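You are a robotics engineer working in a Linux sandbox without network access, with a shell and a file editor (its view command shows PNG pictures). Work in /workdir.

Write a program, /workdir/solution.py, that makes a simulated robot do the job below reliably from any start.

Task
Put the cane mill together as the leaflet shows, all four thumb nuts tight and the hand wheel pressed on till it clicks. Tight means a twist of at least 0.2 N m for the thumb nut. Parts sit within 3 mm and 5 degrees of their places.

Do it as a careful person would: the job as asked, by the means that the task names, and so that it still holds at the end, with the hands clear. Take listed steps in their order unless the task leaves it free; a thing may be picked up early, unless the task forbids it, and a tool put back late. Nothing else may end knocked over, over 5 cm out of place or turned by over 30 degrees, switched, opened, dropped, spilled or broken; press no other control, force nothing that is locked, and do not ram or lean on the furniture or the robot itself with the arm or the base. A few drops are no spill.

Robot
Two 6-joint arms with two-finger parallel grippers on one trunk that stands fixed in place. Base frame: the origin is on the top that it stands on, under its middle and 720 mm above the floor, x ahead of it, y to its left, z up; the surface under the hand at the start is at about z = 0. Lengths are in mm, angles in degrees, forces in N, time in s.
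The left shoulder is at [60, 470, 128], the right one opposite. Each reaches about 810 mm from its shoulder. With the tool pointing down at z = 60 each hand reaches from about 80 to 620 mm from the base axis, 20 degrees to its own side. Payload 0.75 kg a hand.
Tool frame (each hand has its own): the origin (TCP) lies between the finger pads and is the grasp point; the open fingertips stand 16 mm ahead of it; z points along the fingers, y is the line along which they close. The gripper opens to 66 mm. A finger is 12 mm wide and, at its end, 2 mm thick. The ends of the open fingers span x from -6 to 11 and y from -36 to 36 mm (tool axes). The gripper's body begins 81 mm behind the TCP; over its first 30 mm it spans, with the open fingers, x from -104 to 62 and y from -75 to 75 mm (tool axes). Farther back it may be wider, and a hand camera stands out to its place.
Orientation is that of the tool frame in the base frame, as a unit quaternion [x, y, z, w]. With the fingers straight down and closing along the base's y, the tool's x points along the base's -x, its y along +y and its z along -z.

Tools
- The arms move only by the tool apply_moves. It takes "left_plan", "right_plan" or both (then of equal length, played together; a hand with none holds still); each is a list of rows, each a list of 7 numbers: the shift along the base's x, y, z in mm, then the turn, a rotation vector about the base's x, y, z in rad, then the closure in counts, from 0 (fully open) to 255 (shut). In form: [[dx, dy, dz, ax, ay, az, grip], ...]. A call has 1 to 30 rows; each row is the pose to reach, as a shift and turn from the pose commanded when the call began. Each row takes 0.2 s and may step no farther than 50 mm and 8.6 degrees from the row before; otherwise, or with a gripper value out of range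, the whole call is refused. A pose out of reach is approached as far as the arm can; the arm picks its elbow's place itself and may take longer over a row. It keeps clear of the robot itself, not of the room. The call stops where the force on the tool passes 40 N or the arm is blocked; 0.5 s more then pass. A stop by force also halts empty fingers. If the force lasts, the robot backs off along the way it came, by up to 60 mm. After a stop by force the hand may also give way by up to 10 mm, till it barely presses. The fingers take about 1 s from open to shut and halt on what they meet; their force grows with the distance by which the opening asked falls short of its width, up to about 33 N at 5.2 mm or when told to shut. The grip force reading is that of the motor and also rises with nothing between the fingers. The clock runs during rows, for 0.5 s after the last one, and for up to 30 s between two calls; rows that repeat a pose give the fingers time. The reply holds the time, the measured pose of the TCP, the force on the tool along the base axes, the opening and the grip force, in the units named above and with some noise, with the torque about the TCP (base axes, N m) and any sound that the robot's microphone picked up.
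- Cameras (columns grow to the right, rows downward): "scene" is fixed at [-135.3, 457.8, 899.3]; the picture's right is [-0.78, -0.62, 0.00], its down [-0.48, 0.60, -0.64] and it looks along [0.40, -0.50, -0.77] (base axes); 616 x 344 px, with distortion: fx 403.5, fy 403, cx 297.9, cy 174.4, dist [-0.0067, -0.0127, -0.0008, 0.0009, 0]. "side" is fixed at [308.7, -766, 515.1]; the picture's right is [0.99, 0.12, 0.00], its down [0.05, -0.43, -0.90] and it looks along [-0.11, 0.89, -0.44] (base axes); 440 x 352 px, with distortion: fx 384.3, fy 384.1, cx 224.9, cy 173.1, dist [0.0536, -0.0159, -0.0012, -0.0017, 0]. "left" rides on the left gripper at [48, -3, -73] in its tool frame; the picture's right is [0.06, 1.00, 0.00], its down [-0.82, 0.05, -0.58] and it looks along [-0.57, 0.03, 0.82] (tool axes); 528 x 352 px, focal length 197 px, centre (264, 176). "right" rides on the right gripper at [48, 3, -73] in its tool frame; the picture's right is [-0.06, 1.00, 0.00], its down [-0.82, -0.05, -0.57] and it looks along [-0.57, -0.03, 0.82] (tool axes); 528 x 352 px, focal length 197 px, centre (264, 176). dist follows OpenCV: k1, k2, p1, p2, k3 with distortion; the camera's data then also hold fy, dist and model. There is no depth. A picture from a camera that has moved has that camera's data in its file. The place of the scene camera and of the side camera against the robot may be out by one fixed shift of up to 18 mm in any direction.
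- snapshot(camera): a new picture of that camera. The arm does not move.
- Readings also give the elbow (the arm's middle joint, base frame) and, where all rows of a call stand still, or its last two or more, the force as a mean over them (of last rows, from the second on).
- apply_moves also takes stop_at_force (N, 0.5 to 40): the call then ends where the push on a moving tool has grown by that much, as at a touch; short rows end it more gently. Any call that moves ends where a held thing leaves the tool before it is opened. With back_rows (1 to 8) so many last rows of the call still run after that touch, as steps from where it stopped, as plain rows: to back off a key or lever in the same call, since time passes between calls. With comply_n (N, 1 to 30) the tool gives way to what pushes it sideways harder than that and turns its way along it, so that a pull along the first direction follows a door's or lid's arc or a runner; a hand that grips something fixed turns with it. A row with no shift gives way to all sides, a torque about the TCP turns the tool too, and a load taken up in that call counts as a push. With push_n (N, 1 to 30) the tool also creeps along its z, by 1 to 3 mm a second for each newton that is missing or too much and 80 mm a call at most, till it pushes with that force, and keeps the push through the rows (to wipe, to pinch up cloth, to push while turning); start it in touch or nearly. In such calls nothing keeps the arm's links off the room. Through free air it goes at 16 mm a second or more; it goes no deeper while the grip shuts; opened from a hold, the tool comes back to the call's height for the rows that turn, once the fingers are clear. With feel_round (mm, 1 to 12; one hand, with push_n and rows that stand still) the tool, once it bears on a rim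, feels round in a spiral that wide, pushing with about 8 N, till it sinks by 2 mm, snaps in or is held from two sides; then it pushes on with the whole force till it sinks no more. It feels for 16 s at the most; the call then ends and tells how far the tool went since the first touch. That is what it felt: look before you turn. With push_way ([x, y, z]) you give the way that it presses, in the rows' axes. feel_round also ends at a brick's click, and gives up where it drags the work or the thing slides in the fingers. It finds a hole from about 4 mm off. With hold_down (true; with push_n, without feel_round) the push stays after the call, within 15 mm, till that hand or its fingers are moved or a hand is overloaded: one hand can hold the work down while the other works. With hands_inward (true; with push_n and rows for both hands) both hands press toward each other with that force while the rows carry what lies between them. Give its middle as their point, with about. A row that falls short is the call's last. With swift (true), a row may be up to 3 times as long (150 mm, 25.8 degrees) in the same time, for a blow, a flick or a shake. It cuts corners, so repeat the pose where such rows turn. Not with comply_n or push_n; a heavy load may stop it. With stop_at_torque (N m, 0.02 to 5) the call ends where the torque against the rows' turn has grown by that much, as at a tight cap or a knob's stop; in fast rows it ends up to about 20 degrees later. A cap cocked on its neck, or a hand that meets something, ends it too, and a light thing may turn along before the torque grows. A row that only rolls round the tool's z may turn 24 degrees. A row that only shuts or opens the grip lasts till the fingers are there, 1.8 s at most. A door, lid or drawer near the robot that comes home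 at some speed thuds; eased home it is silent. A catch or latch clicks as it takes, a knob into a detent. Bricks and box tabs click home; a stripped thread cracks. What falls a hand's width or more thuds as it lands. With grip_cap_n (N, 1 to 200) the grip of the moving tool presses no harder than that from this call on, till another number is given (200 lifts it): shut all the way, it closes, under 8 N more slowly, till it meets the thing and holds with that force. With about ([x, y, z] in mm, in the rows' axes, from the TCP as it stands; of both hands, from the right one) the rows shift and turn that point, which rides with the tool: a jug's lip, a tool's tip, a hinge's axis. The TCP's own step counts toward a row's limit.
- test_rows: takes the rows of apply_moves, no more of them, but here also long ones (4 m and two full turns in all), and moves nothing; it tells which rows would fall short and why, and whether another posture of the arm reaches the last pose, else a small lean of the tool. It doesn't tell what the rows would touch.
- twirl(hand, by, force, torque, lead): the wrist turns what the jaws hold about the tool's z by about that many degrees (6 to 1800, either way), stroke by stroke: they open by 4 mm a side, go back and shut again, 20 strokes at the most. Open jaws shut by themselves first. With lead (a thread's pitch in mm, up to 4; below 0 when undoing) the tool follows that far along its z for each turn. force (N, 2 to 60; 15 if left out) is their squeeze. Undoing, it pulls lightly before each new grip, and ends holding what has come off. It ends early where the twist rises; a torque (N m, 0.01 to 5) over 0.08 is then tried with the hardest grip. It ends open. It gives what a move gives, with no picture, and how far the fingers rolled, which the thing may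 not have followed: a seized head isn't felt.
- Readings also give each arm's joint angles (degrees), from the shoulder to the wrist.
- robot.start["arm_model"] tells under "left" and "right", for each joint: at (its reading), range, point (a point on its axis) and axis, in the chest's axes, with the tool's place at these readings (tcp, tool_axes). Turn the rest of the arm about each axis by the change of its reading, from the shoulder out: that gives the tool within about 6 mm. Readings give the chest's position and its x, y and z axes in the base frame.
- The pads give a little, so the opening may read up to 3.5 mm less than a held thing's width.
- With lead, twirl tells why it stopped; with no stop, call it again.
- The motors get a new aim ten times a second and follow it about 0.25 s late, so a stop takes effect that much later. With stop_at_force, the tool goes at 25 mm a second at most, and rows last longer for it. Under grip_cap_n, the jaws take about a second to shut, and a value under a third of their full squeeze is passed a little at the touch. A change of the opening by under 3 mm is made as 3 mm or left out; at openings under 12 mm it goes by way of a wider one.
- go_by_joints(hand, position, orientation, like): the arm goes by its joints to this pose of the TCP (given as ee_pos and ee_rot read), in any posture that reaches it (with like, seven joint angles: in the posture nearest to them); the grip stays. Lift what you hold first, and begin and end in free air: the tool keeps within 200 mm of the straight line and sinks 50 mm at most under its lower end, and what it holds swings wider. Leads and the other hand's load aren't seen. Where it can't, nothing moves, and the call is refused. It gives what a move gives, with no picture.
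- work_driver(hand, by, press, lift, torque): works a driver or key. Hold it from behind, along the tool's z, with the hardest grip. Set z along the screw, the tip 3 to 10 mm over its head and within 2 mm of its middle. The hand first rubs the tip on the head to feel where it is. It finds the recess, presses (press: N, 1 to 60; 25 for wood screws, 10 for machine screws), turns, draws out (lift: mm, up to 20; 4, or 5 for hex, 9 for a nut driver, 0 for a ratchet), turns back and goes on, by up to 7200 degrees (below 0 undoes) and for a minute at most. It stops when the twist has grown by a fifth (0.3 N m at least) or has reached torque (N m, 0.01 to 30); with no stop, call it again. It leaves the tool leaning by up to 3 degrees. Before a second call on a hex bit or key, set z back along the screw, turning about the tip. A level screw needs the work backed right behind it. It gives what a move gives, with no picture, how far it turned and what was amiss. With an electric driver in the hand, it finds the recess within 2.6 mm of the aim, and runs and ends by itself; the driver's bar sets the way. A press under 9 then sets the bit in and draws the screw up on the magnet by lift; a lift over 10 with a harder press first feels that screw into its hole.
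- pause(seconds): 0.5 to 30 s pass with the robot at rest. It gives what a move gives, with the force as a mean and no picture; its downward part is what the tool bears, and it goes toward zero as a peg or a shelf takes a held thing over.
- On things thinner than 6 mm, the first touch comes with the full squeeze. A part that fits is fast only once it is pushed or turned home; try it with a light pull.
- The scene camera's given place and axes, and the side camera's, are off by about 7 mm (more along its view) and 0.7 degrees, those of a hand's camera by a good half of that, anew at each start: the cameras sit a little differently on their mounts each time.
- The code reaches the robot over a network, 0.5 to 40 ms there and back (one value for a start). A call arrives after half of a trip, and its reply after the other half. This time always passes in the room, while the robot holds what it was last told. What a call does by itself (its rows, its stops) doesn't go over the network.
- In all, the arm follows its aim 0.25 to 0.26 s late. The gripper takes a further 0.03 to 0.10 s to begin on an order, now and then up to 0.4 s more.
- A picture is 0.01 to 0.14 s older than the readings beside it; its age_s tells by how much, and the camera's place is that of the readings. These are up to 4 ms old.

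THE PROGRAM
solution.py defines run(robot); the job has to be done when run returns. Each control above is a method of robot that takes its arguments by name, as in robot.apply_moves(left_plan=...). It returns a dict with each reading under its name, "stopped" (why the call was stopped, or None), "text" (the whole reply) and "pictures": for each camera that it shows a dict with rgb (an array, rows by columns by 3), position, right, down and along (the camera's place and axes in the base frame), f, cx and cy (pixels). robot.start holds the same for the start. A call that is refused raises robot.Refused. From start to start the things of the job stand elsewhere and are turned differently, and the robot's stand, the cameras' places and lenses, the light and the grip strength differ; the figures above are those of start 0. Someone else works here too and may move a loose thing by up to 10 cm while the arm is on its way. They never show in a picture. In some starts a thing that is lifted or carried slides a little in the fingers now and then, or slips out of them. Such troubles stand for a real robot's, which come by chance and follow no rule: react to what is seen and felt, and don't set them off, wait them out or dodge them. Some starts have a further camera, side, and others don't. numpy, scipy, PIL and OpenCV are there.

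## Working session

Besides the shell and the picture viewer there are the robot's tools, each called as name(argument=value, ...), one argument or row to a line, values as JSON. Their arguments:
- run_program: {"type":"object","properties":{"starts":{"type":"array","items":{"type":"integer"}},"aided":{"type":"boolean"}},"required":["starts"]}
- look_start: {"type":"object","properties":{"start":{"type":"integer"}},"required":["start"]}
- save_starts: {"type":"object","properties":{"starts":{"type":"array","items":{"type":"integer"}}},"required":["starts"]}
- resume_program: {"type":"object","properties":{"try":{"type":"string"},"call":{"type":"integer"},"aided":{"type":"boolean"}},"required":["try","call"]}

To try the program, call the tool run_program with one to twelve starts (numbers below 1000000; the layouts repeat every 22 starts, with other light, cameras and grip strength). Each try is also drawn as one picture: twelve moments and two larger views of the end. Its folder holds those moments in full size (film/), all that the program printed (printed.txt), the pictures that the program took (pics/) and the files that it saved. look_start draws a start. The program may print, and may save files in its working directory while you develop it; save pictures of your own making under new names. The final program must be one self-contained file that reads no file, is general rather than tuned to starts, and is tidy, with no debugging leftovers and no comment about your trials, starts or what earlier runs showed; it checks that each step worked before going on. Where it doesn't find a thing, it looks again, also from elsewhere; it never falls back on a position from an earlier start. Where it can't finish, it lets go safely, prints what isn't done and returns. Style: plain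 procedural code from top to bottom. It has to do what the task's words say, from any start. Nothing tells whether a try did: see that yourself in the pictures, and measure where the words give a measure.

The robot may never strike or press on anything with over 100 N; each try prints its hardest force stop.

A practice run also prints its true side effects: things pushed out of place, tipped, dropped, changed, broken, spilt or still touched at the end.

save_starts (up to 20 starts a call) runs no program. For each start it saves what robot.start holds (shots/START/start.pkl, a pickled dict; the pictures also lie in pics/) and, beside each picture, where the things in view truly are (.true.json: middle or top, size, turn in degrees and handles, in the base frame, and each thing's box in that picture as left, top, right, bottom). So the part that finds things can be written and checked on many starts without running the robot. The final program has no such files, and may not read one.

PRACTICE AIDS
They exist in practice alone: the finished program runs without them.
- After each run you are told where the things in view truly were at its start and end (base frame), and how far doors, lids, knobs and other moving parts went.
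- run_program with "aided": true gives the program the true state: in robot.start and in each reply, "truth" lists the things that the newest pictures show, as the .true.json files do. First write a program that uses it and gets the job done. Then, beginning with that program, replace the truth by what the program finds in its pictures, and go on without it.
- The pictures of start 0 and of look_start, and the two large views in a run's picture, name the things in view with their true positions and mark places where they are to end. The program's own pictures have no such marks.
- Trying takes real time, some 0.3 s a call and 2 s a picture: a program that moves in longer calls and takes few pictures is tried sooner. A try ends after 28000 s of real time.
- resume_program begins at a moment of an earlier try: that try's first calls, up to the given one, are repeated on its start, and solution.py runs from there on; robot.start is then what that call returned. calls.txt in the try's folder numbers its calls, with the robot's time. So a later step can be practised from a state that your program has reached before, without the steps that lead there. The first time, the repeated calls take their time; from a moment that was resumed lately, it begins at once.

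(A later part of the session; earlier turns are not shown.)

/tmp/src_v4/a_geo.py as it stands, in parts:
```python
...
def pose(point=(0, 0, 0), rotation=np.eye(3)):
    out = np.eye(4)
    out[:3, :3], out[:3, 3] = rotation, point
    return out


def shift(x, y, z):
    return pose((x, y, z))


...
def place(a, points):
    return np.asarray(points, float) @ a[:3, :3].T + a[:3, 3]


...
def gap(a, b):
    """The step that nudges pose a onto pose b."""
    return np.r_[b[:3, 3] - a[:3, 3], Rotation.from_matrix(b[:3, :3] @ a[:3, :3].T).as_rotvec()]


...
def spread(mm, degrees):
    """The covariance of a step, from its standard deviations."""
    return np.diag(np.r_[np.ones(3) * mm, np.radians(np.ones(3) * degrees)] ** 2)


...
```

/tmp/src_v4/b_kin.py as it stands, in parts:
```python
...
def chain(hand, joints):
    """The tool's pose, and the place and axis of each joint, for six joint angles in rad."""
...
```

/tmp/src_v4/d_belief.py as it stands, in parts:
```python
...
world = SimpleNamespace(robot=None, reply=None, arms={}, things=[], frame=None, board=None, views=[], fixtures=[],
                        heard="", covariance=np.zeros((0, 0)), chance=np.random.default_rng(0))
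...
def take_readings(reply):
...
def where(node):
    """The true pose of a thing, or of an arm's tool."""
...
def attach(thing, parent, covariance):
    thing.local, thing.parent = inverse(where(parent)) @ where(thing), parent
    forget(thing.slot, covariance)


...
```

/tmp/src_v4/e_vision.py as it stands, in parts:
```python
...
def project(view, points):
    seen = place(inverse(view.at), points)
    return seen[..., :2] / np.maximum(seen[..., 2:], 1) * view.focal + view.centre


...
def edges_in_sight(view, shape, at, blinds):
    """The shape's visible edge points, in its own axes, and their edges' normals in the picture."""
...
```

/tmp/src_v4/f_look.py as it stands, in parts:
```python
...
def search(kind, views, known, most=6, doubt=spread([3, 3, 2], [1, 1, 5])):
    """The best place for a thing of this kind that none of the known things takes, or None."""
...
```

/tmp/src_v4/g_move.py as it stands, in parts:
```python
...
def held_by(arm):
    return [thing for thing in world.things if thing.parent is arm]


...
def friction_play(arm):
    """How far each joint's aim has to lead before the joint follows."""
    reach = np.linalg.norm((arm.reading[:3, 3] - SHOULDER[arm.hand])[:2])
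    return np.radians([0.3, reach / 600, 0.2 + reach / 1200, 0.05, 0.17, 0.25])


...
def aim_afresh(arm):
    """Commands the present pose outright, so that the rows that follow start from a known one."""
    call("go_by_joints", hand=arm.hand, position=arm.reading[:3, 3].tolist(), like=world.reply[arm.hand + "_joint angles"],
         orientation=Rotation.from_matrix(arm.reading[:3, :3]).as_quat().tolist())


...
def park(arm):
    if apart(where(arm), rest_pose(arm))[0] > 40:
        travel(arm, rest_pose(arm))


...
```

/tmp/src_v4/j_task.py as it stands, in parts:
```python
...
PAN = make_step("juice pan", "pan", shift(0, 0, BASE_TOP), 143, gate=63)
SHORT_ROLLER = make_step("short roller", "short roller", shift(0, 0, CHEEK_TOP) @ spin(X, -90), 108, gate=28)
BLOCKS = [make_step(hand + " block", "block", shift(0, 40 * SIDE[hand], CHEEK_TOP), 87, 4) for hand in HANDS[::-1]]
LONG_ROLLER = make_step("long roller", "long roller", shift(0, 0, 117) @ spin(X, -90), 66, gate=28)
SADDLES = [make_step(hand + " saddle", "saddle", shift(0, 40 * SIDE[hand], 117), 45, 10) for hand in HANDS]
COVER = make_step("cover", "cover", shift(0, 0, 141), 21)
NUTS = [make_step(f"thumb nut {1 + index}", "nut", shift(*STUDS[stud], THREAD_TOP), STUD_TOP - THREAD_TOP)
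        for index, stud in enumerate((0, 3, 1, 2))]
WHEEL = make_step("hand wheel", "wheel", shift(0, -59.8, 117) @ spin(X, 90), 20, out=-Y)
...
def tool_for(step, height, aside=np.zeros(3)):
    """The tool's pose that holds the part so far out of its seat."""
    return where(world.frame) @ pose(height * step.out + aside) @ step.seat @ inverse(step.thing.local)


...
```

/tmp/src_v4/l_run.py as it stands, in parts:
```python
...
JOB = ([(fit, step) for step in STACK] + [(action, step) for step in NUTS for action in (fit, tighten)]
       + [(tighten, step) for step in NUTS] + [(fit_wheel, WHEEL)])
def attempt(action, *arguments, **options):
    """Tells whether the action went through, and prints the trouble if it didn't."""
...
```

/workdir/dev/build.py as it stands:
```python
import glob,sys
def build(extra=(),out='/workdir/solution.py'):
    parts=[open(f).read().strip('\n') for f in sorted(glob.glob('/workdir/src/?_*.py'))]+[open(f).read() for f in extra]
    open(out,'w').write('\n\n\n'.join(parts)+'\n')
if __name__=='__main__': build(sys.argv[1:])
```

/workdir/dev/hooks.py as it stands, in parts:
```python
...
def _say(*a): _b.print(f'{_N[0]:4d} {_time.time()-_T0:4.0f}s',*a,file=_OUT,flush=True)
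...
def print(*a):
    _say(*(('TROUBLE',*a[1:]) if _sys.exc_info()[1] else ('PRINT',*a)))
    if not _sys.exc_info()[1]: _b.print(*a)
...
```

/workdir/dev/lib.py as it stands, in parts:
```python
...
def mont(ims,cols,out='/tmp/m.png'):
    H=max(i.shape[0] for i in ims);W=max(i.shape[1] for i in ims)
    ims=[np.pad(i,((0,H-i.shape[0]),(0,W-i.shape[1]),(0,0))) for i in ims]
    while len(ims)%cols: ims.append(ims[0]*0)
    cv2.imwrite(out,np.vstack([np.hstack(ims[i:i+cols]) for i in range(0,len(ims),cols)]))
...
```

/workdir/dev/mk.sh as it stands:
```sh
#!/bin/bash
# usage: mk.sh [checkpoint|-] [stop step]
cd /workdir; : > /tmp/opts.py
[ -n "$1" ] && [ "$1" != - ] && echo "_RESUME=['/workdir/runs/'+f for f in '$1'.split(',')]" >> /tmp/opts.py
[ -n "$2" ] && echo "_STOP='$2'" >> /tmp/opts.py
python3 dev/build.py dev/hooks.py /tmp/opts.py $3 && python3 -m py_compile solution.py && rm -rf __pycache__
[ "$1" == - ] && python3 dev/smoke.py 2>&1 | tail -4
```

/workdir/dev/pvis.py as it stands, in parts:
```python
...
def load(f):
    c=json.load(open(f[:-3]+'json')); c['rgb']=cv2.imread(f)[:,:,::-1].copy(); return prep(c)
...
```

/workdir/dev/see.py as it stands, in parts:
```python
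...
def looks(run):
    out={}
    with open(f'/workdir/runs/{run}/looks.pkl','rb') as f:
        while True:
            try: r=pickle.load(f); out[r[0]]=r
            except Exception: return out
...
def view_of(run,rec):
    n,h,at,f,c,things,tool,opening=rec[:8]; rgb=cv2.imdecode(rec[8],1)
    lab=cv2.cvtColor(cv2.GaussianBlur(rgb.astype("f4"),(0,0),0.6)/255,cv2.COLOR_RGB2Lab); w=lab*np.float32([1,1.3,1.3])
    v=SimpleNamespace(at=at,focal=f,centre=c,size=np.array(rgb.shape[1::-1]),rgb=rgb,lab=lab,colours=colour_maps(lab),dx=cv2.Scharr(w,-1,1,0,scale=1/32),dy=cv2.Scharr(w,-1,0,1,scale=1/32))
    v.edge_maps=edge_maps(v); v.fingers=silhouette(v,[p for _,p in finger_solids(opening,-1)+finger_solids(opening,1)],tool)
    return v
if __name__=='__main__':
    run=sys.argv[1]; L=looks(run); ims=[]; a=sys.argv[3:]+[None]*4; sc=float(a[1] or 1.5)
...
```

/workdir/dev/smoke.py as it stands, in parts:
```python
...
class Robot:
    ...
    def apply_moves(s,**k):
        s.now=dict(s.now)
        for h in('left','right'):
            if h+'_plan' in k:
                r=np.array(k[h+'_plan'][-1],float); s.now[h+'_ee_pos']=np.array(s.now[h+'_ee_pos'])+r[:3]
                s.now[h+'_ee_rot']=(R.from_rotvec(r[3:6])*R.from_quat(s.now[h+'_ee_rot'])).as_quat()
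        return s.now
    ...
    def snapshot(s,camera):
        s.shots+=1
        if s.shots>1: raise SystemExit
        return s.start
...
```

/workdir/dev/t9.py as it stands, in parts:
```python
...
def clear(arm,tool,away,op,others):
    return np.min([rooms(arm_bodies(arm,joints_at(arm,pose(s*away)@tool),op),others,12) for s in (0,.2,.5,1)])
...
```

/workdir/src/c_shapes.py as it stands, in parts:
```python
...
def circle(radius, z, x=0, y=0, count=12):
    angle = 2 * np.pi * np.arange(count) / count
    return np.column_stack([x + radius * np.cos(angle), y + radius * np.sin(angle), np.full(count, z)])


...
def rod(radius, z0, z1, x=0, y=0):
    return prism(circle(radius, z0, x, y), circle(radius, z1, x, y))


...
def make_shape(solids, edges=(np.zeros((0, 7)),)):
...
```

```bash
cd /workdir; cat > dev/dropstat.py <<'E'
import json as _json
_follow=follow; _DROP=[None]; _rng=np.random.default_rng()
def follow(arm,path,*a,**k):
    if _DROP[0] and held_by(arm) and len(path)>6:
        n=max(2,int(len(path)*_DROP[0])); _DROP[0]=None; t=held_by(arm)[0]
        play=friction_play(arm); aim=pose(arm.reading[:3,3],arm.aimed)
        if n>27: _follow(arm,path[:n-20]); path=path[n-21:]; n=21
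        aims=[chain(arm.hand,j)[0] for j in path[:n+2]]
        g=int(np.clip((66-arm.opening-8)/0.257,0,255))
        rows=[[*gap(aims[0],b),255 if i<n-2 else g] for i,b in enumerate(aims[1:])]
        r=world.robot.apply_moves(**{arm.hand+'_plan':rows}); take_readings(r); _say('DROPPED',t.kind,where(t)[:3,3])
        attach(t,None,spread(10,10)); t.lost=True; arm.grip=g; aim_afresh(arm)
        raise RuntimeError('dropped')
    return _follow(arm,path,*a,**k)
_NAMES={'pan':'juice pan','block':'nylon block','saddle':'brass saddle','cover':'mill cover','nut':'thumb nut','wheel':'hand wheel'}
def _truth():
    out={}
    for cam in ('scene','left','right'):
        for t in world.robot.snapshot(camera=cam)['truth']: out[(t['name'],tuple(t['centre']))]=t
    return out
def assemble():
    steps=[PAN,SHORT_ROLLER,*BLOCKS,LONG_ROLLER,*SADDLES,COVER,*NUTS,WHEEL]
    for a in world.arms.values(): park(a)
    before=_truth()
    for i in _rng.permutation(len(steps)):
        s=steps[i]
        if not attempt(fetch,s):
            attempt(draw_back,s)
            if any(held_by(a) for a in world.arms.values()): return
            continue
        _DROP[0]=_rng.uniform(0.15,0.8)
        attempt(travel,s.arm,tool_for(s,s.entry+16))
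        if not s.thing.lost: return
        world.things=[t for t in world.things if t is not s.thing]
        world.robot.pause(seconds=3); attempt(park,s.arm)
        now=_truth(); new=[t for k,t in now.items() if all(k[0]!=b[0] or np.linalg.norm(np.subtract(k[1],b[1]))>4 for b in before)]; before=now
        for t in new:
            mine=t['name']==_NAMES.get(s.kind,s.kind)
            _say('TRUTH','*' if mine else ' ',t['name'],t['centre'],'tilt',t['tilt'],'yaw',t['yaw'],t['foot_top_z'])
            if mine:
                world.fixtures.append((make_shape([rod(max(t['size'])/2,*t['foot_top_z'])]),shift(*t['centre'][:2],0)))
                attempt(look_over,np.array([*t['centre'][:2],12.]),3)
    JOB.clear()
E
python3 - <<'E'
import pickle
d=pickle.load(open('/workdir/shots/0/start.pkl','rb')); print(d.keys())
E
dev/mk.sh - "" dev/dropstat.py
```

```text
dict_keys(['stopped', 'text', 'clock', 'left_ee_pos', 'left_ee_rot', 'left_wrist_force', 'left_moment', 'left_gripper_width', 'left_finger_force', 'left_joint angles', 'left_elbow', 'right_ee_pos', 'right_ee_rot', 'right_wrist_force', 'right_moment', 'right_gripper_width', 'right_finger_force', 'right_joint angles', 'right_elbow', 'chest position', 'chest axes', 'pictures', 'arm_model'])
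undefined: set()
smoke ok []
```

run_program(
  starts=[0,1,2,4,5,6,7,9],
  aided=true,
)

```text
start 0: the program ran to its end; ended at 672 s after 354 calls; force stops 0; side effects: mill block0 on the floor; mill nut0 was dropped, not set down; mill nut1 was dropped, not set down; mill tray was dropped, not set down; mill block1 was dropped, not set down; mill cover was dropped, not set down; picture: runs/043_start0/film.png
truly, at the start (base frame, mm): cane mill frame middle [266.0, -3.0, 93.0], turned -94.0 degrees; short roller middle [127.0, 234.0, 35.0], turned -4.0 degrees; long roller middle [201.0, 227.0, 35.0], turned -4.0 degrees; juice pan middle [307.0, 155.0, 24.0], turned -94.0 degrees; nylon block middle [321.0, 284.0, 33.0], turned -94.0 degrees; brass saddle middle [286.0, -157.0, 24.0], turned -94.0 degrees; nylon block middle [317.0, 229.0, 33.0], turned -94.0 degrees; brass saddle middle [152.0, -148.0, 24.0], turned -94.0 degrees; mill cover middle [283.0, -260.0, 23.0], turned -94.0 degrees; thumb nut middle [131.0, 96.0, 20.0], turned -94.0 degrees; thumb nut middle [127.0, 36.0, 20.0], turned -94.0 degrees; thumb nut middle [123.0, -24.0, 20.0], turned -94.0 degrees; thumb nut middle [119.0, -84.0, 20.0], turned -94.0 degrees; hand wheel middle [140.0, -252.0, 41.0], turned -94.0 degrees; cane mill leaflet middle [497.0, 23.0, 333.0], turned -88.0 degrees; cane mill board middle [222.0, 0.0, 12.0], turned -94.0 degrees
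truly, at the end (base frame, mm): cane mill frame middle [266.0, -3.0, 93.0], turned -94.0 degrees; short roller middle [127.0, 224.0, 35.0], turned -4.0 degrees; long roller middle [201.0, 230.0, 35.0], turned -5.0 degrees; juice pan middle [257.0, 139.0, 42.0], turned -79.0 degrees; nylon block middle [806.0, 165.0, -712.0], turned -12.0 degrees; brass saddle middle [286.0, -157.0, 24.0], turned -94.0 degrees; nylon block middle [331.0, 239.0, 20.0], turned -152.0 degrees; brass saddle middle [152.0, -148.0, 24.0], turned -94.0 degrees; mill cover middle [292.0, -131.0, 46.0], turned 168.0 degrees; thumb nut middle [208.0, 113.0, 20.0], turned 65.0 degrees; thumb nut middle [233.0, 112.0, 20.0], turned -115.0 degrees; thumb nut middle [132.0, -32.0, 20.0], turned -89.0 degrees; thumb nut middle [195.0, -272.0, 24.0], turned 159.0 degrees; hand wheel middle [48.0, -123.0, 37.0], turned -129.0 degrees; cane mill board middle [222.0, 0.0, 12.0], turned -94.0 degrees
The mill is put together.

start 1: the program ran to its end; ended at 531 s after 254 calls; force stops 0; side effects: mill block0 is still touched; mill tray was dropped, not set down; mill nut2 was dropped, not set down; mill nut1 was dropped, not set down; mill saddle0 was dropped, not set down; picture: runs/043_start1/film.png
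truly, at the start (base frame, mm): cane mill frame middle [254.0, -5.0, 93.0], turned -88.0 degrees; short roller middle [92.0, 217.0, 35.0], turned 2.0 degrees; long roller middle [166.0, 218.0, 35.0], turned 2.0 degrees; juice pan middle [279.0, 156.0, 24.0], turned -88.0 degrees; nylon block middle [279.0, 286.0, 33.0], turned -88.0 degrees; brass saddle middle [289.0, -156.0, 24.0], turned -88.0 degrees; nylon block middle [281.0, 231.0, 33.0], turned -88.0 degrees; brass saddle middle [154.0, -160.0, 24.0], turned -88.0 degrees; mill cover middle [295.0, -259.0, 23.0], turned -88.0 degrees; thumb nut middle [109.0, 80.0, 20.0], turned -88.0 degrees; thumb nut middle [111.0, 20.0, 20.0], turned -88.0 degrees; thumb nut middle [113.0, -39.0, 20.0], turned -88.0 degrees; thumb nut middle [115.0, -99.0, 20.0], turned -88.0 degrees; hand wheel middle [152.0, -265.0, 41.0], turned -88.0 degrees; cane mill leaflet middle [502.0, -3.0, 333.0], turned -93.0 degrees; cane mill board middle [209.0, -6.0, 12.0], turned -88.0 degrees
truly, at the end (base frame, mm): cane mill frame middle [254.0, -5.0, 93.0], turned -88.0 degrees; short roller middle [94.0, 167.0, 33.0], turned -2.0 degrees; long roller middle [166.0, 216.0, 35.0], turned 2.0 degrees; juice pan middle [261.0, 79.0, 44.0], turned -88.0 degrees; nylon block middle [193.0, 382.0, 214.0], turned 91.0 degrees; brass saddle middle [269.0, -139.0, 34.0], turned -167.0 degrees; nylon block middle [288.0, 219.0, 20.0], turned 17.0 degrees; brass saddle middle [206.0, -165.0, 24.0], turned -88.0 degrees; mill cover middle [295.0, -259.0, 23.0], turned -88.0 degrees; thumb nut middle [102.0, 82.0, 20.0], turned -113.0 degrees; thumb nut middle [41.0, 42.0, 8.0], turned -111.0 degrees; thumb nut middle [195.0, -70.0,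 40.0], turned -136.0 degrees; thumb nut middle [115.0, -99.0, 20.0], turned -88.0 degrees; hand wheel middle [152.0, -265.0, 41.0], turned -88.0 degrees; cane mill board middle [209.0, -6.0, 12.0], turned -88.0 degrees
Not done: juice pan, short roller, right block, left block, long roller, left saddle, right saddle, cover, thumb nut 1, thumb nut 2, thumb nut 3, thumb nut 4, hand wheel

start 2: the program ran to its end; ended at 844 s after 430 calls; force stops 0; side effects: mill nut2 was dropped, not set down; mill nut1 was dropped, not set down; mill block1 was dropped, not set down; mill upper was dropped, not set down; mill block0 was dropped, not set down; mill saddle1 was dropped, not set down; picture: runs/043_start2/film.png
truly, at the start (base frame, mm): cane mill frame middle [265.0, 26.0, 93.0], turned -93.0 degrees; short roller middle [121.0, 260.0, 35.0], turned -3.0 degrees; long roller middle [195.0, 256.0, 35.0], turned -3.0 degrees; juice pan middle [302.0, 185.0, 24.0], turned -93.0 degrees; nylon block middle [313.0, 314.0, 33.0], turned -93.0 degrees; brass saddle middle [287.0, -127.0, 24.0], turned -93.0 degrees; nylon block middle [311.0, 259.0, 33.0], turned -93.0 degrees; brass saddle middle [152.0, -121.0, 24.0], turned -93.0 degrees; mill cover middle [285.0, -230.0, 23.0], turned -93.0 degrees; thumb nut middle [127.0, 123.0, 20.0], turned -93.0 degrees; thumb nut middle [124.0, 63.0, 20.0], turned -93.0 degrees; thumb nut middle [121.0, 3.0, 20.0], turned -93.0 degrees; thumb nut middle [118.0, -57.0, 20.0], turned -93.0 degrees; hand wheel middle [142.0, -225.0, 41.0], turned -93.0 degrees; cane mill leaflet middle [510.0, 26.0, 333.0], turned -90.0 degrees; cane mill board middle [220.0, 28.0, 12.0], turned -93.0 degrees
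truly, at the end (base frame, mm): cane mill frame middle [265.0, 26.0, 93.0], turned -93.0 degrees; short roller middle [161.0, 236.0, 34.0], turned 20.0 degrees; long roller middle [179.0, 155.0, 35.0], turned -116.0 degrees; juice pan middle [254.0, 108.0, 57.0], turned 89.0 degrees; nylon block middle [307.0, 137.0, 30.0], turned -93.0 degrees; brass saddle middle [291.0, -109.0, 24.0], turned -93.0 degrees; nylon block middle [230.0, 162.0, 33.0], turned -132.0 degrees; brass saddle middle [147.0, -51.0, 26.0], turned -27.0 degrees; mill cover middle [280.0, -222.0, 23.0], turned -93.0 degrees; thumb nut middle [119.0, 128.0, 20.0], turned -84.0 degrees; thumb nut middle [55.0, 98.0, 12.0], turned 13.0 degrees; thumb nut middle [155.0, 17.0, 20.0], turned 155.0 degrees; thumb nut middle [117.0, -56.0, 20.0], turned -93.0 degrees; hand wheel middle [-2.0, -108.0, 29.0], turned -40.0 degrees; cane mill board middle [220.0, 28.0, 12.0], turned -93.0 degrees
The mill is put together.

start 4: the program ran to its end; ended at 746 s after 364 calls; force stops 0; side effects: mill nut2 was dropped, not set down; mill tray was dropped, not set down; mill cover was dropped, not set down; mill block0 was dropped, not set down; mill nut1 was dropped, not set down; mill block1 was dropped, not set down; picture: runs/043_start4/film.png
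truly, at the start (base frame, mm): cane mill frame middle [259.0, -30.0, 93.0], turned -89.0 degrees; short roller middle [100.0, 194.0, 35.0], turned 1.0 degrees; long roller middle [174.0, 194.0, 35.0], turned 1.0 degrees; juice pan middle [285.0, 130.0, 24.0], turned -89.0 degrees; nylon block middle [288.0, 261.0, 33.0], turned -89.0 degrees; brass saddle middle [292.0, -181.0, 24.0], turned -89.0 degrees; nylon block middle [289.0, 206.0, 33.0], turned -89.0 degrees; brass saddle middle [157.0, -184.0, 24.0], turned -89.0 degrees; mill cover middle [297.0, -284.0, 23.0], turned -89.0 degrees; thumb nut middle [115.0, 57.0, 20.0], turned -89.0 degrees; thumb nut middle [116.0, -3.0, 20.0], turned -89.0 degrees; thumb nut middle [118.0, -63.0, 20.0], turned -89.0 degrees; thumb nut middle [119.0, -123.0, 20.0], turned -89.0 degrees; hand wheel middle [154.0, -289.0, 41.0], turned -89.0 degrees; cane mill leaflet middle [496.0, 18.0, 333.0], turned -90.0 degrees; cane mill board middle [214.0, -31.0, 12.0], turned -89.0 degrees
truly, at the end (base frame, mm): cane mill frame middle [259.0, -30.0, 93.0], turned -89.0 degrees; short roller middle [100.0, 194.0, 35.0], turned 1.0 degrees; long roller middle [216.0, 129.0, 49.0], turned -6.0 degrees; juice pan middle [236.0, 81.0, 37.0], turned -89.0 degrees; nylon block middle [306.0, 175.0, 33.0], turned -89.0 degrees; brass saddle middle [292.0, -181.0, 24.0], turned -89.0 degrees; nylon block middle [235.0, -96.0, 53.0], turned -87.0 degrees; brass saddle middle [157.0, -184.0, 24.0], turned -89.0 degrees; mill cover middle [281.0, -185.0, 47.0], turned 9.0 degrees; thumb nut middle [115.0, 57.0, 20.0], turned -89.0 degrees; thumb nut middle [158.0, 6.0, 20.0], turned -102.0 degrees; thumb nut middle [128.0, -109.0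, 24.0], turned 134.0 degrees; thumb nut middle [100.0, -128.0, 20.0], turned -118.0 degrees; hand wheel middle [107.0, -281.0, 41.0], turned -93.0 degrees; cane mill board middle [214.0, -31.0, 12.0], turned -89.0 degrees
The mill is put together.

start 5: the program ran to its end; ended at 845 s after 428 calls; force stops 0; side effects: mill upper was dropped, not set down; mill saddle0 was dropped, not set down; mill nut1 was dropped, not set down; mill saddle1 was dropped, not set down; mill nut0 was dropped, not set down; mill nut2 was dropped, not set down; picture: runs/043_start5/film.png
truly, at the start (base frame, mm): cane mill frame middle [255.0, 32.0, 93.0], turned -89.0 degrees; short roller middle [98.0, 257.0, 35.0], turned 1.0 degrees; long roller middle [172.0, 256.0, 35.0], turned 1.0 degrees; juice pan middle [283.0, 192.0, 24.0], turned -89.0 degrees; nylon block middle [286.0, 322.0, 33.0], turned -89.0 degrees; brass saddle middle [287.0, -120.0, 24.0], turned -89.0 degrees; nylon block middle [287.0, 267.0, 33.0], turned -89.0 degrees; brass saddle middle [152.0, -121.0, 24.0], turned -89.0 degrees; mill cover middle [292.0, -223.0, 23.0], turned -89.0 degrees; thumb nut middle [112.0, 120.0, 20.0], turned -89.0 degrees; thumb nut middle [113.0, 60.0, 20.0], turned -89.0 degrees; thumb nut middle [114.0, 0.0, 20.0], turned -89.0 degrees; thumb nut middle [115.0, -60.0, 20.0], turned -89.0 degrees; hand wheel middle [149.0, -226.0, 41.0], turned -89.0 degrees; cane mill leaflet middle [500.0, 12.0, 333.0], turned -88.0 degrees; cane mill board middle [210.0, 31.0, 12.0], turned -89.0 degrees
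truly, at the end (base frame, mm): cane mill frame middle [255.0, 32.0, 93.0], turned -89.0 degrees; short roller middle [98.0, 257.0, 35.0], turned 1.0 degrees; long roller middle [144.0, 208.0, 31.0], turned 157.0 degrees; juice pan middle [372.0, 194.0, 20.0], turned -91.0 degrees; nylon block middle [282.0, 312.0, 33.0], turned -88.0 degrees; brass saddle middle [211.0, -97.0, 20.0], turned -69.0 degrees; nylon block middle [294.0, 260.0, 33.0], turned -88.0 degrees; brass saddle middle [220.0, -88.0, 42.0], turned 116.0 degrees; mill cover middle [285.0, -229.0, 23.0], turned -90.0 degrees; thumb nut middle [267.0, -44.0, 40.0], turned -33.0 degrees; thumb nut middle [126.0, 79.0, 20.0], turned -71.0 degrees; thumb nut middle [247.0, 23.0, 40.0], turned 4.0 degrees; thumb nut middle [115.0, -60.0, 20.0], turned -89.0 degrees; hand wheel middle [29.0, -172.0, 35.0], turned -40.0 degrees; cane mill board middle [210.0, 31.0, 12.0], turned -89.0 degrees
The mill is put together.

start 6: the program ran to its end; ended at 738 s after 371 calls; force stops 0; side effects: mill nut3 was dropped, not set down; mill nut1 was dropped, not set down; mill cover was dropped, not set down; mill block0 was dropped, not set down; mill upper was dropped, not set down; mill saddle0 was dropped, not set down; picture: runs/043_start6/film.png
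truly, at the start (base frame, mm): cane mill frame middle [259.0, 11.0, 93.0], turned -89.0 degrees; short roller middle [101.0, 236.0, 35.0], turned 1.0 degrees; long roller middle [175.0, 236.0, 35.0], turned 1.0 degrees; juice pan middle [286.0, 172.0, 24.0], turned -89.0 degrees; nylon block middle [289.0, 302.0, 33.0], turned -89.0 degrees; brass saddle middle [291.0, -140.0, 24.0], turned -89.0 degrees; nylon block middle [290.0, 247.0, 33.0], turned -89.0 degrees; brass saddle middle [156.0, -142.0, 24.0], turned -89.0 degrees; mill cover middle [295.0, -243.0, 23.0], turned -89.0 degrees; thumb nut middle [115.0, 99.0, 20.0], turned -89.0 degrees; thumb nut middle [116.0, 39.0, 20.0], turned -89.0 degrees; thumb nut middle [117.0, -21.0, 20.0], turned -89.0 degrees; thumb nut middle [118.0, -81.0, 20.0], turned -89.0 degrees; hand wheel middle [152.0, -247.0, 41.0], turned -89.0 degrees; cane mill leaflet middle [501.0, 20.0, 333.0], turned -93.0 degrees; cane mill board middle [214.0, 11.0, 12.0], turned -89.0 degrees
truly, at the end (base frame, mm): cane mill frame middle [258.0, 11.0, 93.0], turned -89.0 degrees; short roller middle [113.0, 144.0, 31.0], turned -174.0 degrees; long roller middle [156.0, 147.0, 31.0], turned 176.0 degrees; juice pan middle [294.0, 174.0, 24.0], turned -87.0 degrees; nylon block middle [304.0, 176.0, 37.0], turned -89.0 degrees; brass saddle middle [294.0, -48.0, 44.0], turned -69.0 degrees; nylon block middle [262.0, 127.0, 32.0], turned -89.0 degrees; brass saddle middle [195.0, -71.0, 45.0], turned -110.0 degrees; mill cover middle [280.0, -118.0, 36.0], turned -69.0 degrees; thumb nut middle [100.0, 93.0, 20.0], turned -85.0 degrees; thumb nut middle [157.0, 43.0, 20.0], turned -97.0 degrees; thumb nut middle [151.0, -36.0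, 20.0], turned -67.0 degrees; thumb nut middle [147.0, -76.0, 20.0], turned -114.0 degrees; hand wheel middle [20.0, -132.0, 29.0], turned -121.0 degrees; cane mill board middle [214.0, 11.0, 12.0], turned -89.0 degrees
The mill is put together.

start 7: the program ran to its end; ended at 724 s after 360 calls; force stops 0; side effects: mill nut2 was dropped, not set down; mill cover was dropped, not set down; mill lower was dropped, not set down; mill saddle1 was dropped, not set down; mill nut1 was dropped, not set down; picture: runs/043_start7/film.png
truly, at the start (base frame, mm): cane mill frame middle [267.0, -31.0, 93.0], turned -90.0 degrees; short roller middle [111.0, 195.0, 35.0], turned 0.0 degrees; long roller middle [185.0, 194.0, 35.0], turned 0.0 degrees; juice pan middle [296.0, 129.0, 24.0], turned -90.0 degrees; nylon block middle [300.0, 259.0, 33.0], turned -90.0 degrees; brass saddle middle [298.0, -183.0, 24.0], turned -90.0 degrees; nylon block middle [301.0, 204.0, 33.0], turned -90.0 degrees; brass saddle middle [163.0, -184.0, 24.0], turned -90.0 degrees; mill cover middle [301.0, -286.0, 23.0], turned -90.0 degrees; thumb nut middle [124.0, 58.0, 20.0], turned -90.0 degrees; thumb nut middle [125.0, -2.0, 20.0], turned -90.0 degrees; thumb nut middle [125.0, -62.0, 20.0], turned -90.0 degrees; thumb nut middle [125.0, -122.0, 20.0], turned -90.0 degrees; hand wheel middle [158.0, -289.0, 41.0], turned -90.0 degrees; cane mill leaflet middle [499.0, 24.0, 333.0], turned -87.0 degrees; cane mill board middle [222.0, -32.0, 12.0], turned -90.0 degrees
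truly, at the end (base frame, mm): cane mill frame middle [267.0, -31.0, 93.0], turned -90.0 degrees; short roller middle [172.0, 81.0, 31.0], turned -6.0 degrees; long roller middle [244.0, 136.0, 31.0], turned 69.0 degrees; juice pan middle [322.0, 98.0, 24.0], turned -98.0 degrees; nylon block middle [300.0, 259.0, 33.0], turned -90.0 degrees; brass saddle middle [295.0, -153.0, 24.0], turned -89.0 degrees; nylon block middle [317.0, 203.0, 33.0], turned -90.0 degrees; brass saddle middle [136.0, -144.0, 20.0], turned 63.0 degrees; mill cover middle [286.0, -235.0, 23.0], turned -30.0 degrees; thumb nut middle [124.0, 58.0, 20.0], turned -90.0 degrees; thumb nut middle [177.0, 9.0, 20.0], turned -39.0 degrees; thumb nut middle [150.0, 14.0, 24.0], turned 76.0 degrees; thumb nut middle [159.0, -95.0, 20.0], turned -106.0 degrees; hand wheel middle [30.0, -180.0, 35.0], turned 122.0 degrees; cane mill board middle [222.0, -32.0, 12.0], turned -90.0 degrees
The mill is put together.

start 9: the program ran to its end; ended at 794 s after 419 calls; force stops 0; side effects: mill wheel was dropped, not set down; mill saddle0 was dropped, not set down; mill block0 was dropped, not set down; mill nut1 was dropped, not set down; mill cover was dropped, not set down; mill nut2 was dropped, not set down; picture: runs/043_start9/film.png
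truly, at the start (base frame, mm): cane mill frame middle [262.0, -13.0, 93.0], turned -86.0 degrees; short roller middle [93.0, 203.0, 35.0], turned 4.0 degrees; long roller middle [167.0, 206.0, 35.0], turned 4.0 degrees; juice pan middle [282.0, 148.0, 24.0], turned -86.0 degrees; nylon block middle [278.0, 278.0, 33.0], turned -86.0 degrees; brass saddle middle [302.0, -163.0, 24.0], turned -86.0 degrees; nylon block middle [282.0, 224.0, 33.0], turned -86.0 degrees; brass saddle middle [168.0, -172.0, 24.0], turned -86.0 degrees; mill cover middle [312.0, -266.0, 23.0], turned -86.0 degrees; thumb nut middle [115.0, 67.0, 20.0], turned -86.0 degrees; thumb nut middle [119.0, 7.0, 20.0], turned -86.0 degrees; thumb nut middle [123.0, -53.0, 20.0], turned -86.0 degrees; thumb nut middle [127.0, -113.0, 20.0], turned -86.0 degrees; hand wheel middle [170.0, -277.0, 41.0], turned -86.0 degrees; cane mill leaflet middle [492.0, 31.0, 333.0], turned -91.0 degrees; cane mill board middle [217.0, -16.0, 12.0], turned -86.0 degrees
truly, at the end (base frame, mm): cane mill frame middle [262.0, -13.0, 93.0], turned -86.0 degrees; short roller middle [93.0, 203.0, 35.0], turned 4.0 degrees; long roller middle [225.0, 134.0, 35.0], turned 172.0 degrees; juice pan middle [309.0, 145.0, 24.0], turned -94.0 degrees; nylon block middle [112.0, -14.0, 33.0], turned -81.0 degrees; brass saddle middle [275.0, -154.0, 24.0], turned 103.0 degrees; nylon block middle [300.0, 189.0, 33.0], turned -85.0 degrees; brass saddle middle [210.0, -137.0, 30.0], turned -85.0 degrees; mill cover middle [296.0, -274.0, 23.0], turned -108.0 degrees; thumb nut middle [253.0, 54.0, 40.0], turned 119.0 degrees; thumb nut middle [498.0, -77.0, 12.0], turned 90.0 degrees; thumb nut middle [257.0, -138.0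, 25.0], turned -142.0 degrees; thumb nut middle [145.0, -94.0, 20.0], turned -78.0 degrees; hand wheel middle [97.0, -142.0, 41.0], turned -9.0 degrees; cane mill board middle [217.0, -16.0, 12.0], turned -86.0 degrees; cane mill leaflet middle [492.0, 31.0, 333.0], turned -91.0 degrees
The mill is put together.
```

```bash
cd /workdir; python3 - <<'E'
import glob,re,collections
out=collections.defaultdict(list)
for d in sorted(glob.glob('runs/043_*')):
    for l in open(d+'/trace.txt'):
        l=re.sub(r' +',' ',l)
        if 'DROPPED' in l: z=re.findall(r'-?\d+\.?\d*',l.split('[')[1]); kind=l.split('DROPPED ')[1].split(' [')[0]
        if 'TRUTH *' in l:
            m=re.search(r'(\d+) \d+s TRUTH \* (.*?) \[(.*?)\] tilt (\S+) yaw \S+ \[(.*?)\]',l)
            c=[int(float(x)) for x in m[3].split(',')]; ft=[int(float(x)) for x in m[5].split(',')]
            out[kind].append(f"s{d[-1]}:{m[1]} h{float(z[2]):.0f}→({c[0]},{c[1]}) t{m[4]} z{ft[0]}-{ft[1]}")
for k,v in out.items(): print(k,len(v),'; '.join(v)); print()
E
```

```text
nut 26 s0:63 h142→(132,-32) t0 z12-28; s0:184 h288→(233,112) t0 z12-28; s0:283 h286→(195,-272) t90 z7-42; s0:343 h279→(208,113) t180 z12-28; s1:56 h261→(102,82) t0 z12-28; s1:67 h261→(41,42) t0 z0-16; s1:192 h243→(195,-70) t0 z32-48; s2:134 h197→(155,17) t180 z12-28; s2:352 h285→(119,128) t0 z12-28; s2:361 h285→(55,98) t90 z-5-30; s4:266 h201→(158,6) t0 z12-28; s4:295 h284→(128,-109) t90 z7-42; s4:304 h284→(100,-128) t0 z12-28; s5:72 h262→(247,23) t0 z32-48; s5:315 h154→(126,79) t0 z12-28; s5:384 h214→(267,-44) t0 z32-48; s6:149 h225→(151,-36) t180 z12-28; s6:299 h198→(157,43) t0 z12-28; s6:360 h210→(147,-76) t0 z12-28; s7:115 h228→(150,14) t90 z7-42; s7:146 h187→(159,-96) t0 z12-28; s7:315 h205→(177,9) t0 z12-28; s9:87 h246→(257,-138) t90 z7-42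; s9:181 h235→(498,-77) t90 z-5-30; s9:200 h301→(253,54) t180 z32-48; s9:232 h148→(145,-94) t0 z12-28

pan 5 s0:92 h273→(241,85) t0 z32-56; s1:227 h300→(261,79) t0 z32-56; s2:416 h296→(254,108) t28 z32-81; s4:54 h292→(237,52) t0 z32-56; s7:56 h181→(298,97) t0 z12-36

block 13 s0:123 h266→(331,239) t90 z12-28; s0:237 h244→(806,165) t90 z-720--704; s1:147 h128→(288,219) t90 z12-28; s2:196 h270→(229,158) t180 z12-54; s2:288 h310→(307,137) t58 z12-48; s4:200 h242→(235,-96) t0 z32-74; s4:352 h178→(306,175) t0 z12-54; s5:105 h113→(294,260) t0 z12-54; s5:222 h148→(282,312) t0 z12-54; s6:88 h223→(253,122) t84 z32-52; s6:117 h232→(298,174) t15 z16-77; s9:118 h141→(295,190) t0 z12-54; s9:373 h219→(112,-14) t0 z12-54

cover 7 s0:150 h218→(292,-131) t4 z32-60; s2:318 h161→(280,-222) t0 z12-34; s4:231 h228→(281,-185) t0 z36-58; s5:161 h149→(285,-229) t0 z12-34; s6:210 h261→(280,-118) t12 z12-59; s7:248 h208→(286,-235) t0 z12-34; s9:309 h180→(291,-263) t9 z12-50

wheel 7 s0:256 h141→(48,-123) t9 z-4-77; s2:112 h181→(-2,-108) t0 z0-58; s4:85 h71→(107,-281) t0 z12-70; s5:188 h107→(29,-172) t7 z-3-74; s6:331 h143→(20,-132) t0 z0-58; s7:347 h160→(30,-180) t6 z-3-72; s9:405 h163→(97,-142) t0 z12-70

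short roller 5 s0:313 h126→(127,224) t90 z8-61; s1:117 h149→(94,167) t94 z2-65; s2:82 h166→(161,236) t96 z1-67; s6:179 h215→(124,145) t91 z3-60; s7:220 h226→(172,81) t91 z10-53

saddle 11 s1:88 h195→(269,-138) t15 z12-56; s2:166 h149→(291,-109) t0 z12-36; s2:256 h229→(147,-51) t39 z12-41; s5:284 h211→(211,-97) t90 z12-28; s5:415 h293→(220,-88) t18 z28-56; s6:55 h299→(294,-50) t0 z32-56; s6:267 h256→(195,-71) t5 z29-61; s7:190 h182→(295,-153) t0 z12-36; s7:279 h308→(134,-145) t90 z12-28; s9:57 h274→(275,-153) t0 z12-36; s9:261 h154→(210,-137) t67 z12-48

long roller 6 s2:53 h292→(178,155) t87 z4-66; s4:116 h262→(216,128) t75 z9-89; s5:132 h273→(144,208) t91 z3-60; s6:240 h292→(156,147) t91 z4-58; s7:86 h195→(244,136) t91 z11-52; s9:148 h216→(225,134) t87 z4-67
```

```bash
cd /workdir/dev; cat > drops.py <<'E'
from see import *
import re
def cases():
    out=[]
    for d in sorted(glob.glob('/workdir/runs/043_*')):
        run=d.split('/')[-1]; L=looks(run); cur=None
        for l in open(d+'/trace.txt'):
            l=re.sub(r' +',' ',l)
            if 'DROPPED' in l: kind=l.split('DROPPED ')[1].split(' [')[0]
            m=re.search(r'(\d+) \d+s TRUTH \* (.*?) \[(.*?)\] tilt (\S+) yaw (\S+) \[(.*?)\]',l)
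            if m:
                n=int(m[1]); c=np.array(eval(m[3]))
                recs=[L[k] for k in sorted(L) if n<k<n+22 and L[k][7]>62][:3]
                out.append(SimpleNamespace(run=run,n=n,kind=kind,c=c,tilt=float(m[4]),yaw=float(m[5]),recs=recs))
    return out
def crop(v,c,items=(),size=110,px=200):
    p=project(v,c); d=np.linalg.norm(c-v.at[:3,3]); h=size/2*v.focal/((c-v.at[:3,3])@v.at[:3,2]); sc=px/(2*h)
    M=np.array([[-sc,0,px/2+sc*p[0]],[0,-sc,px/2+sc*p[1]]]); im=cv2.warpAffine(v.rgb[:,:,::-1],M,(px,px),flags=cv2.INTER_CUBIC)
    for s,T in items:
        P,_=edges_in_sight(v,s,T,[])
        for q in project(v,place(T,P))@M[:,:2].T+M[:,2]: cv2.circle(im,(int(q[0]),int(q[1])),1,(255,0,255),-1)
    return im
if __name__=='__main__':
    ims=[]
    for c in cases():
        if c.recs and (c.tilt not in (0,) and 'roller' not in c.kind) and c.c[2]>0:
            im=crop(view_of(c.run,c.recs[0]),c.c,size=70 if c.kind=='nut' else 150,px=190); cv2.putText(im,f'{c.run[-1]}:{c.n} t{c.tilt:.0f}',(3,14),0,0.5,(0,255,255),1); ims.append(im)
    mont(ims,7)
E
python3 drops.py
```

```text
(no output)
```

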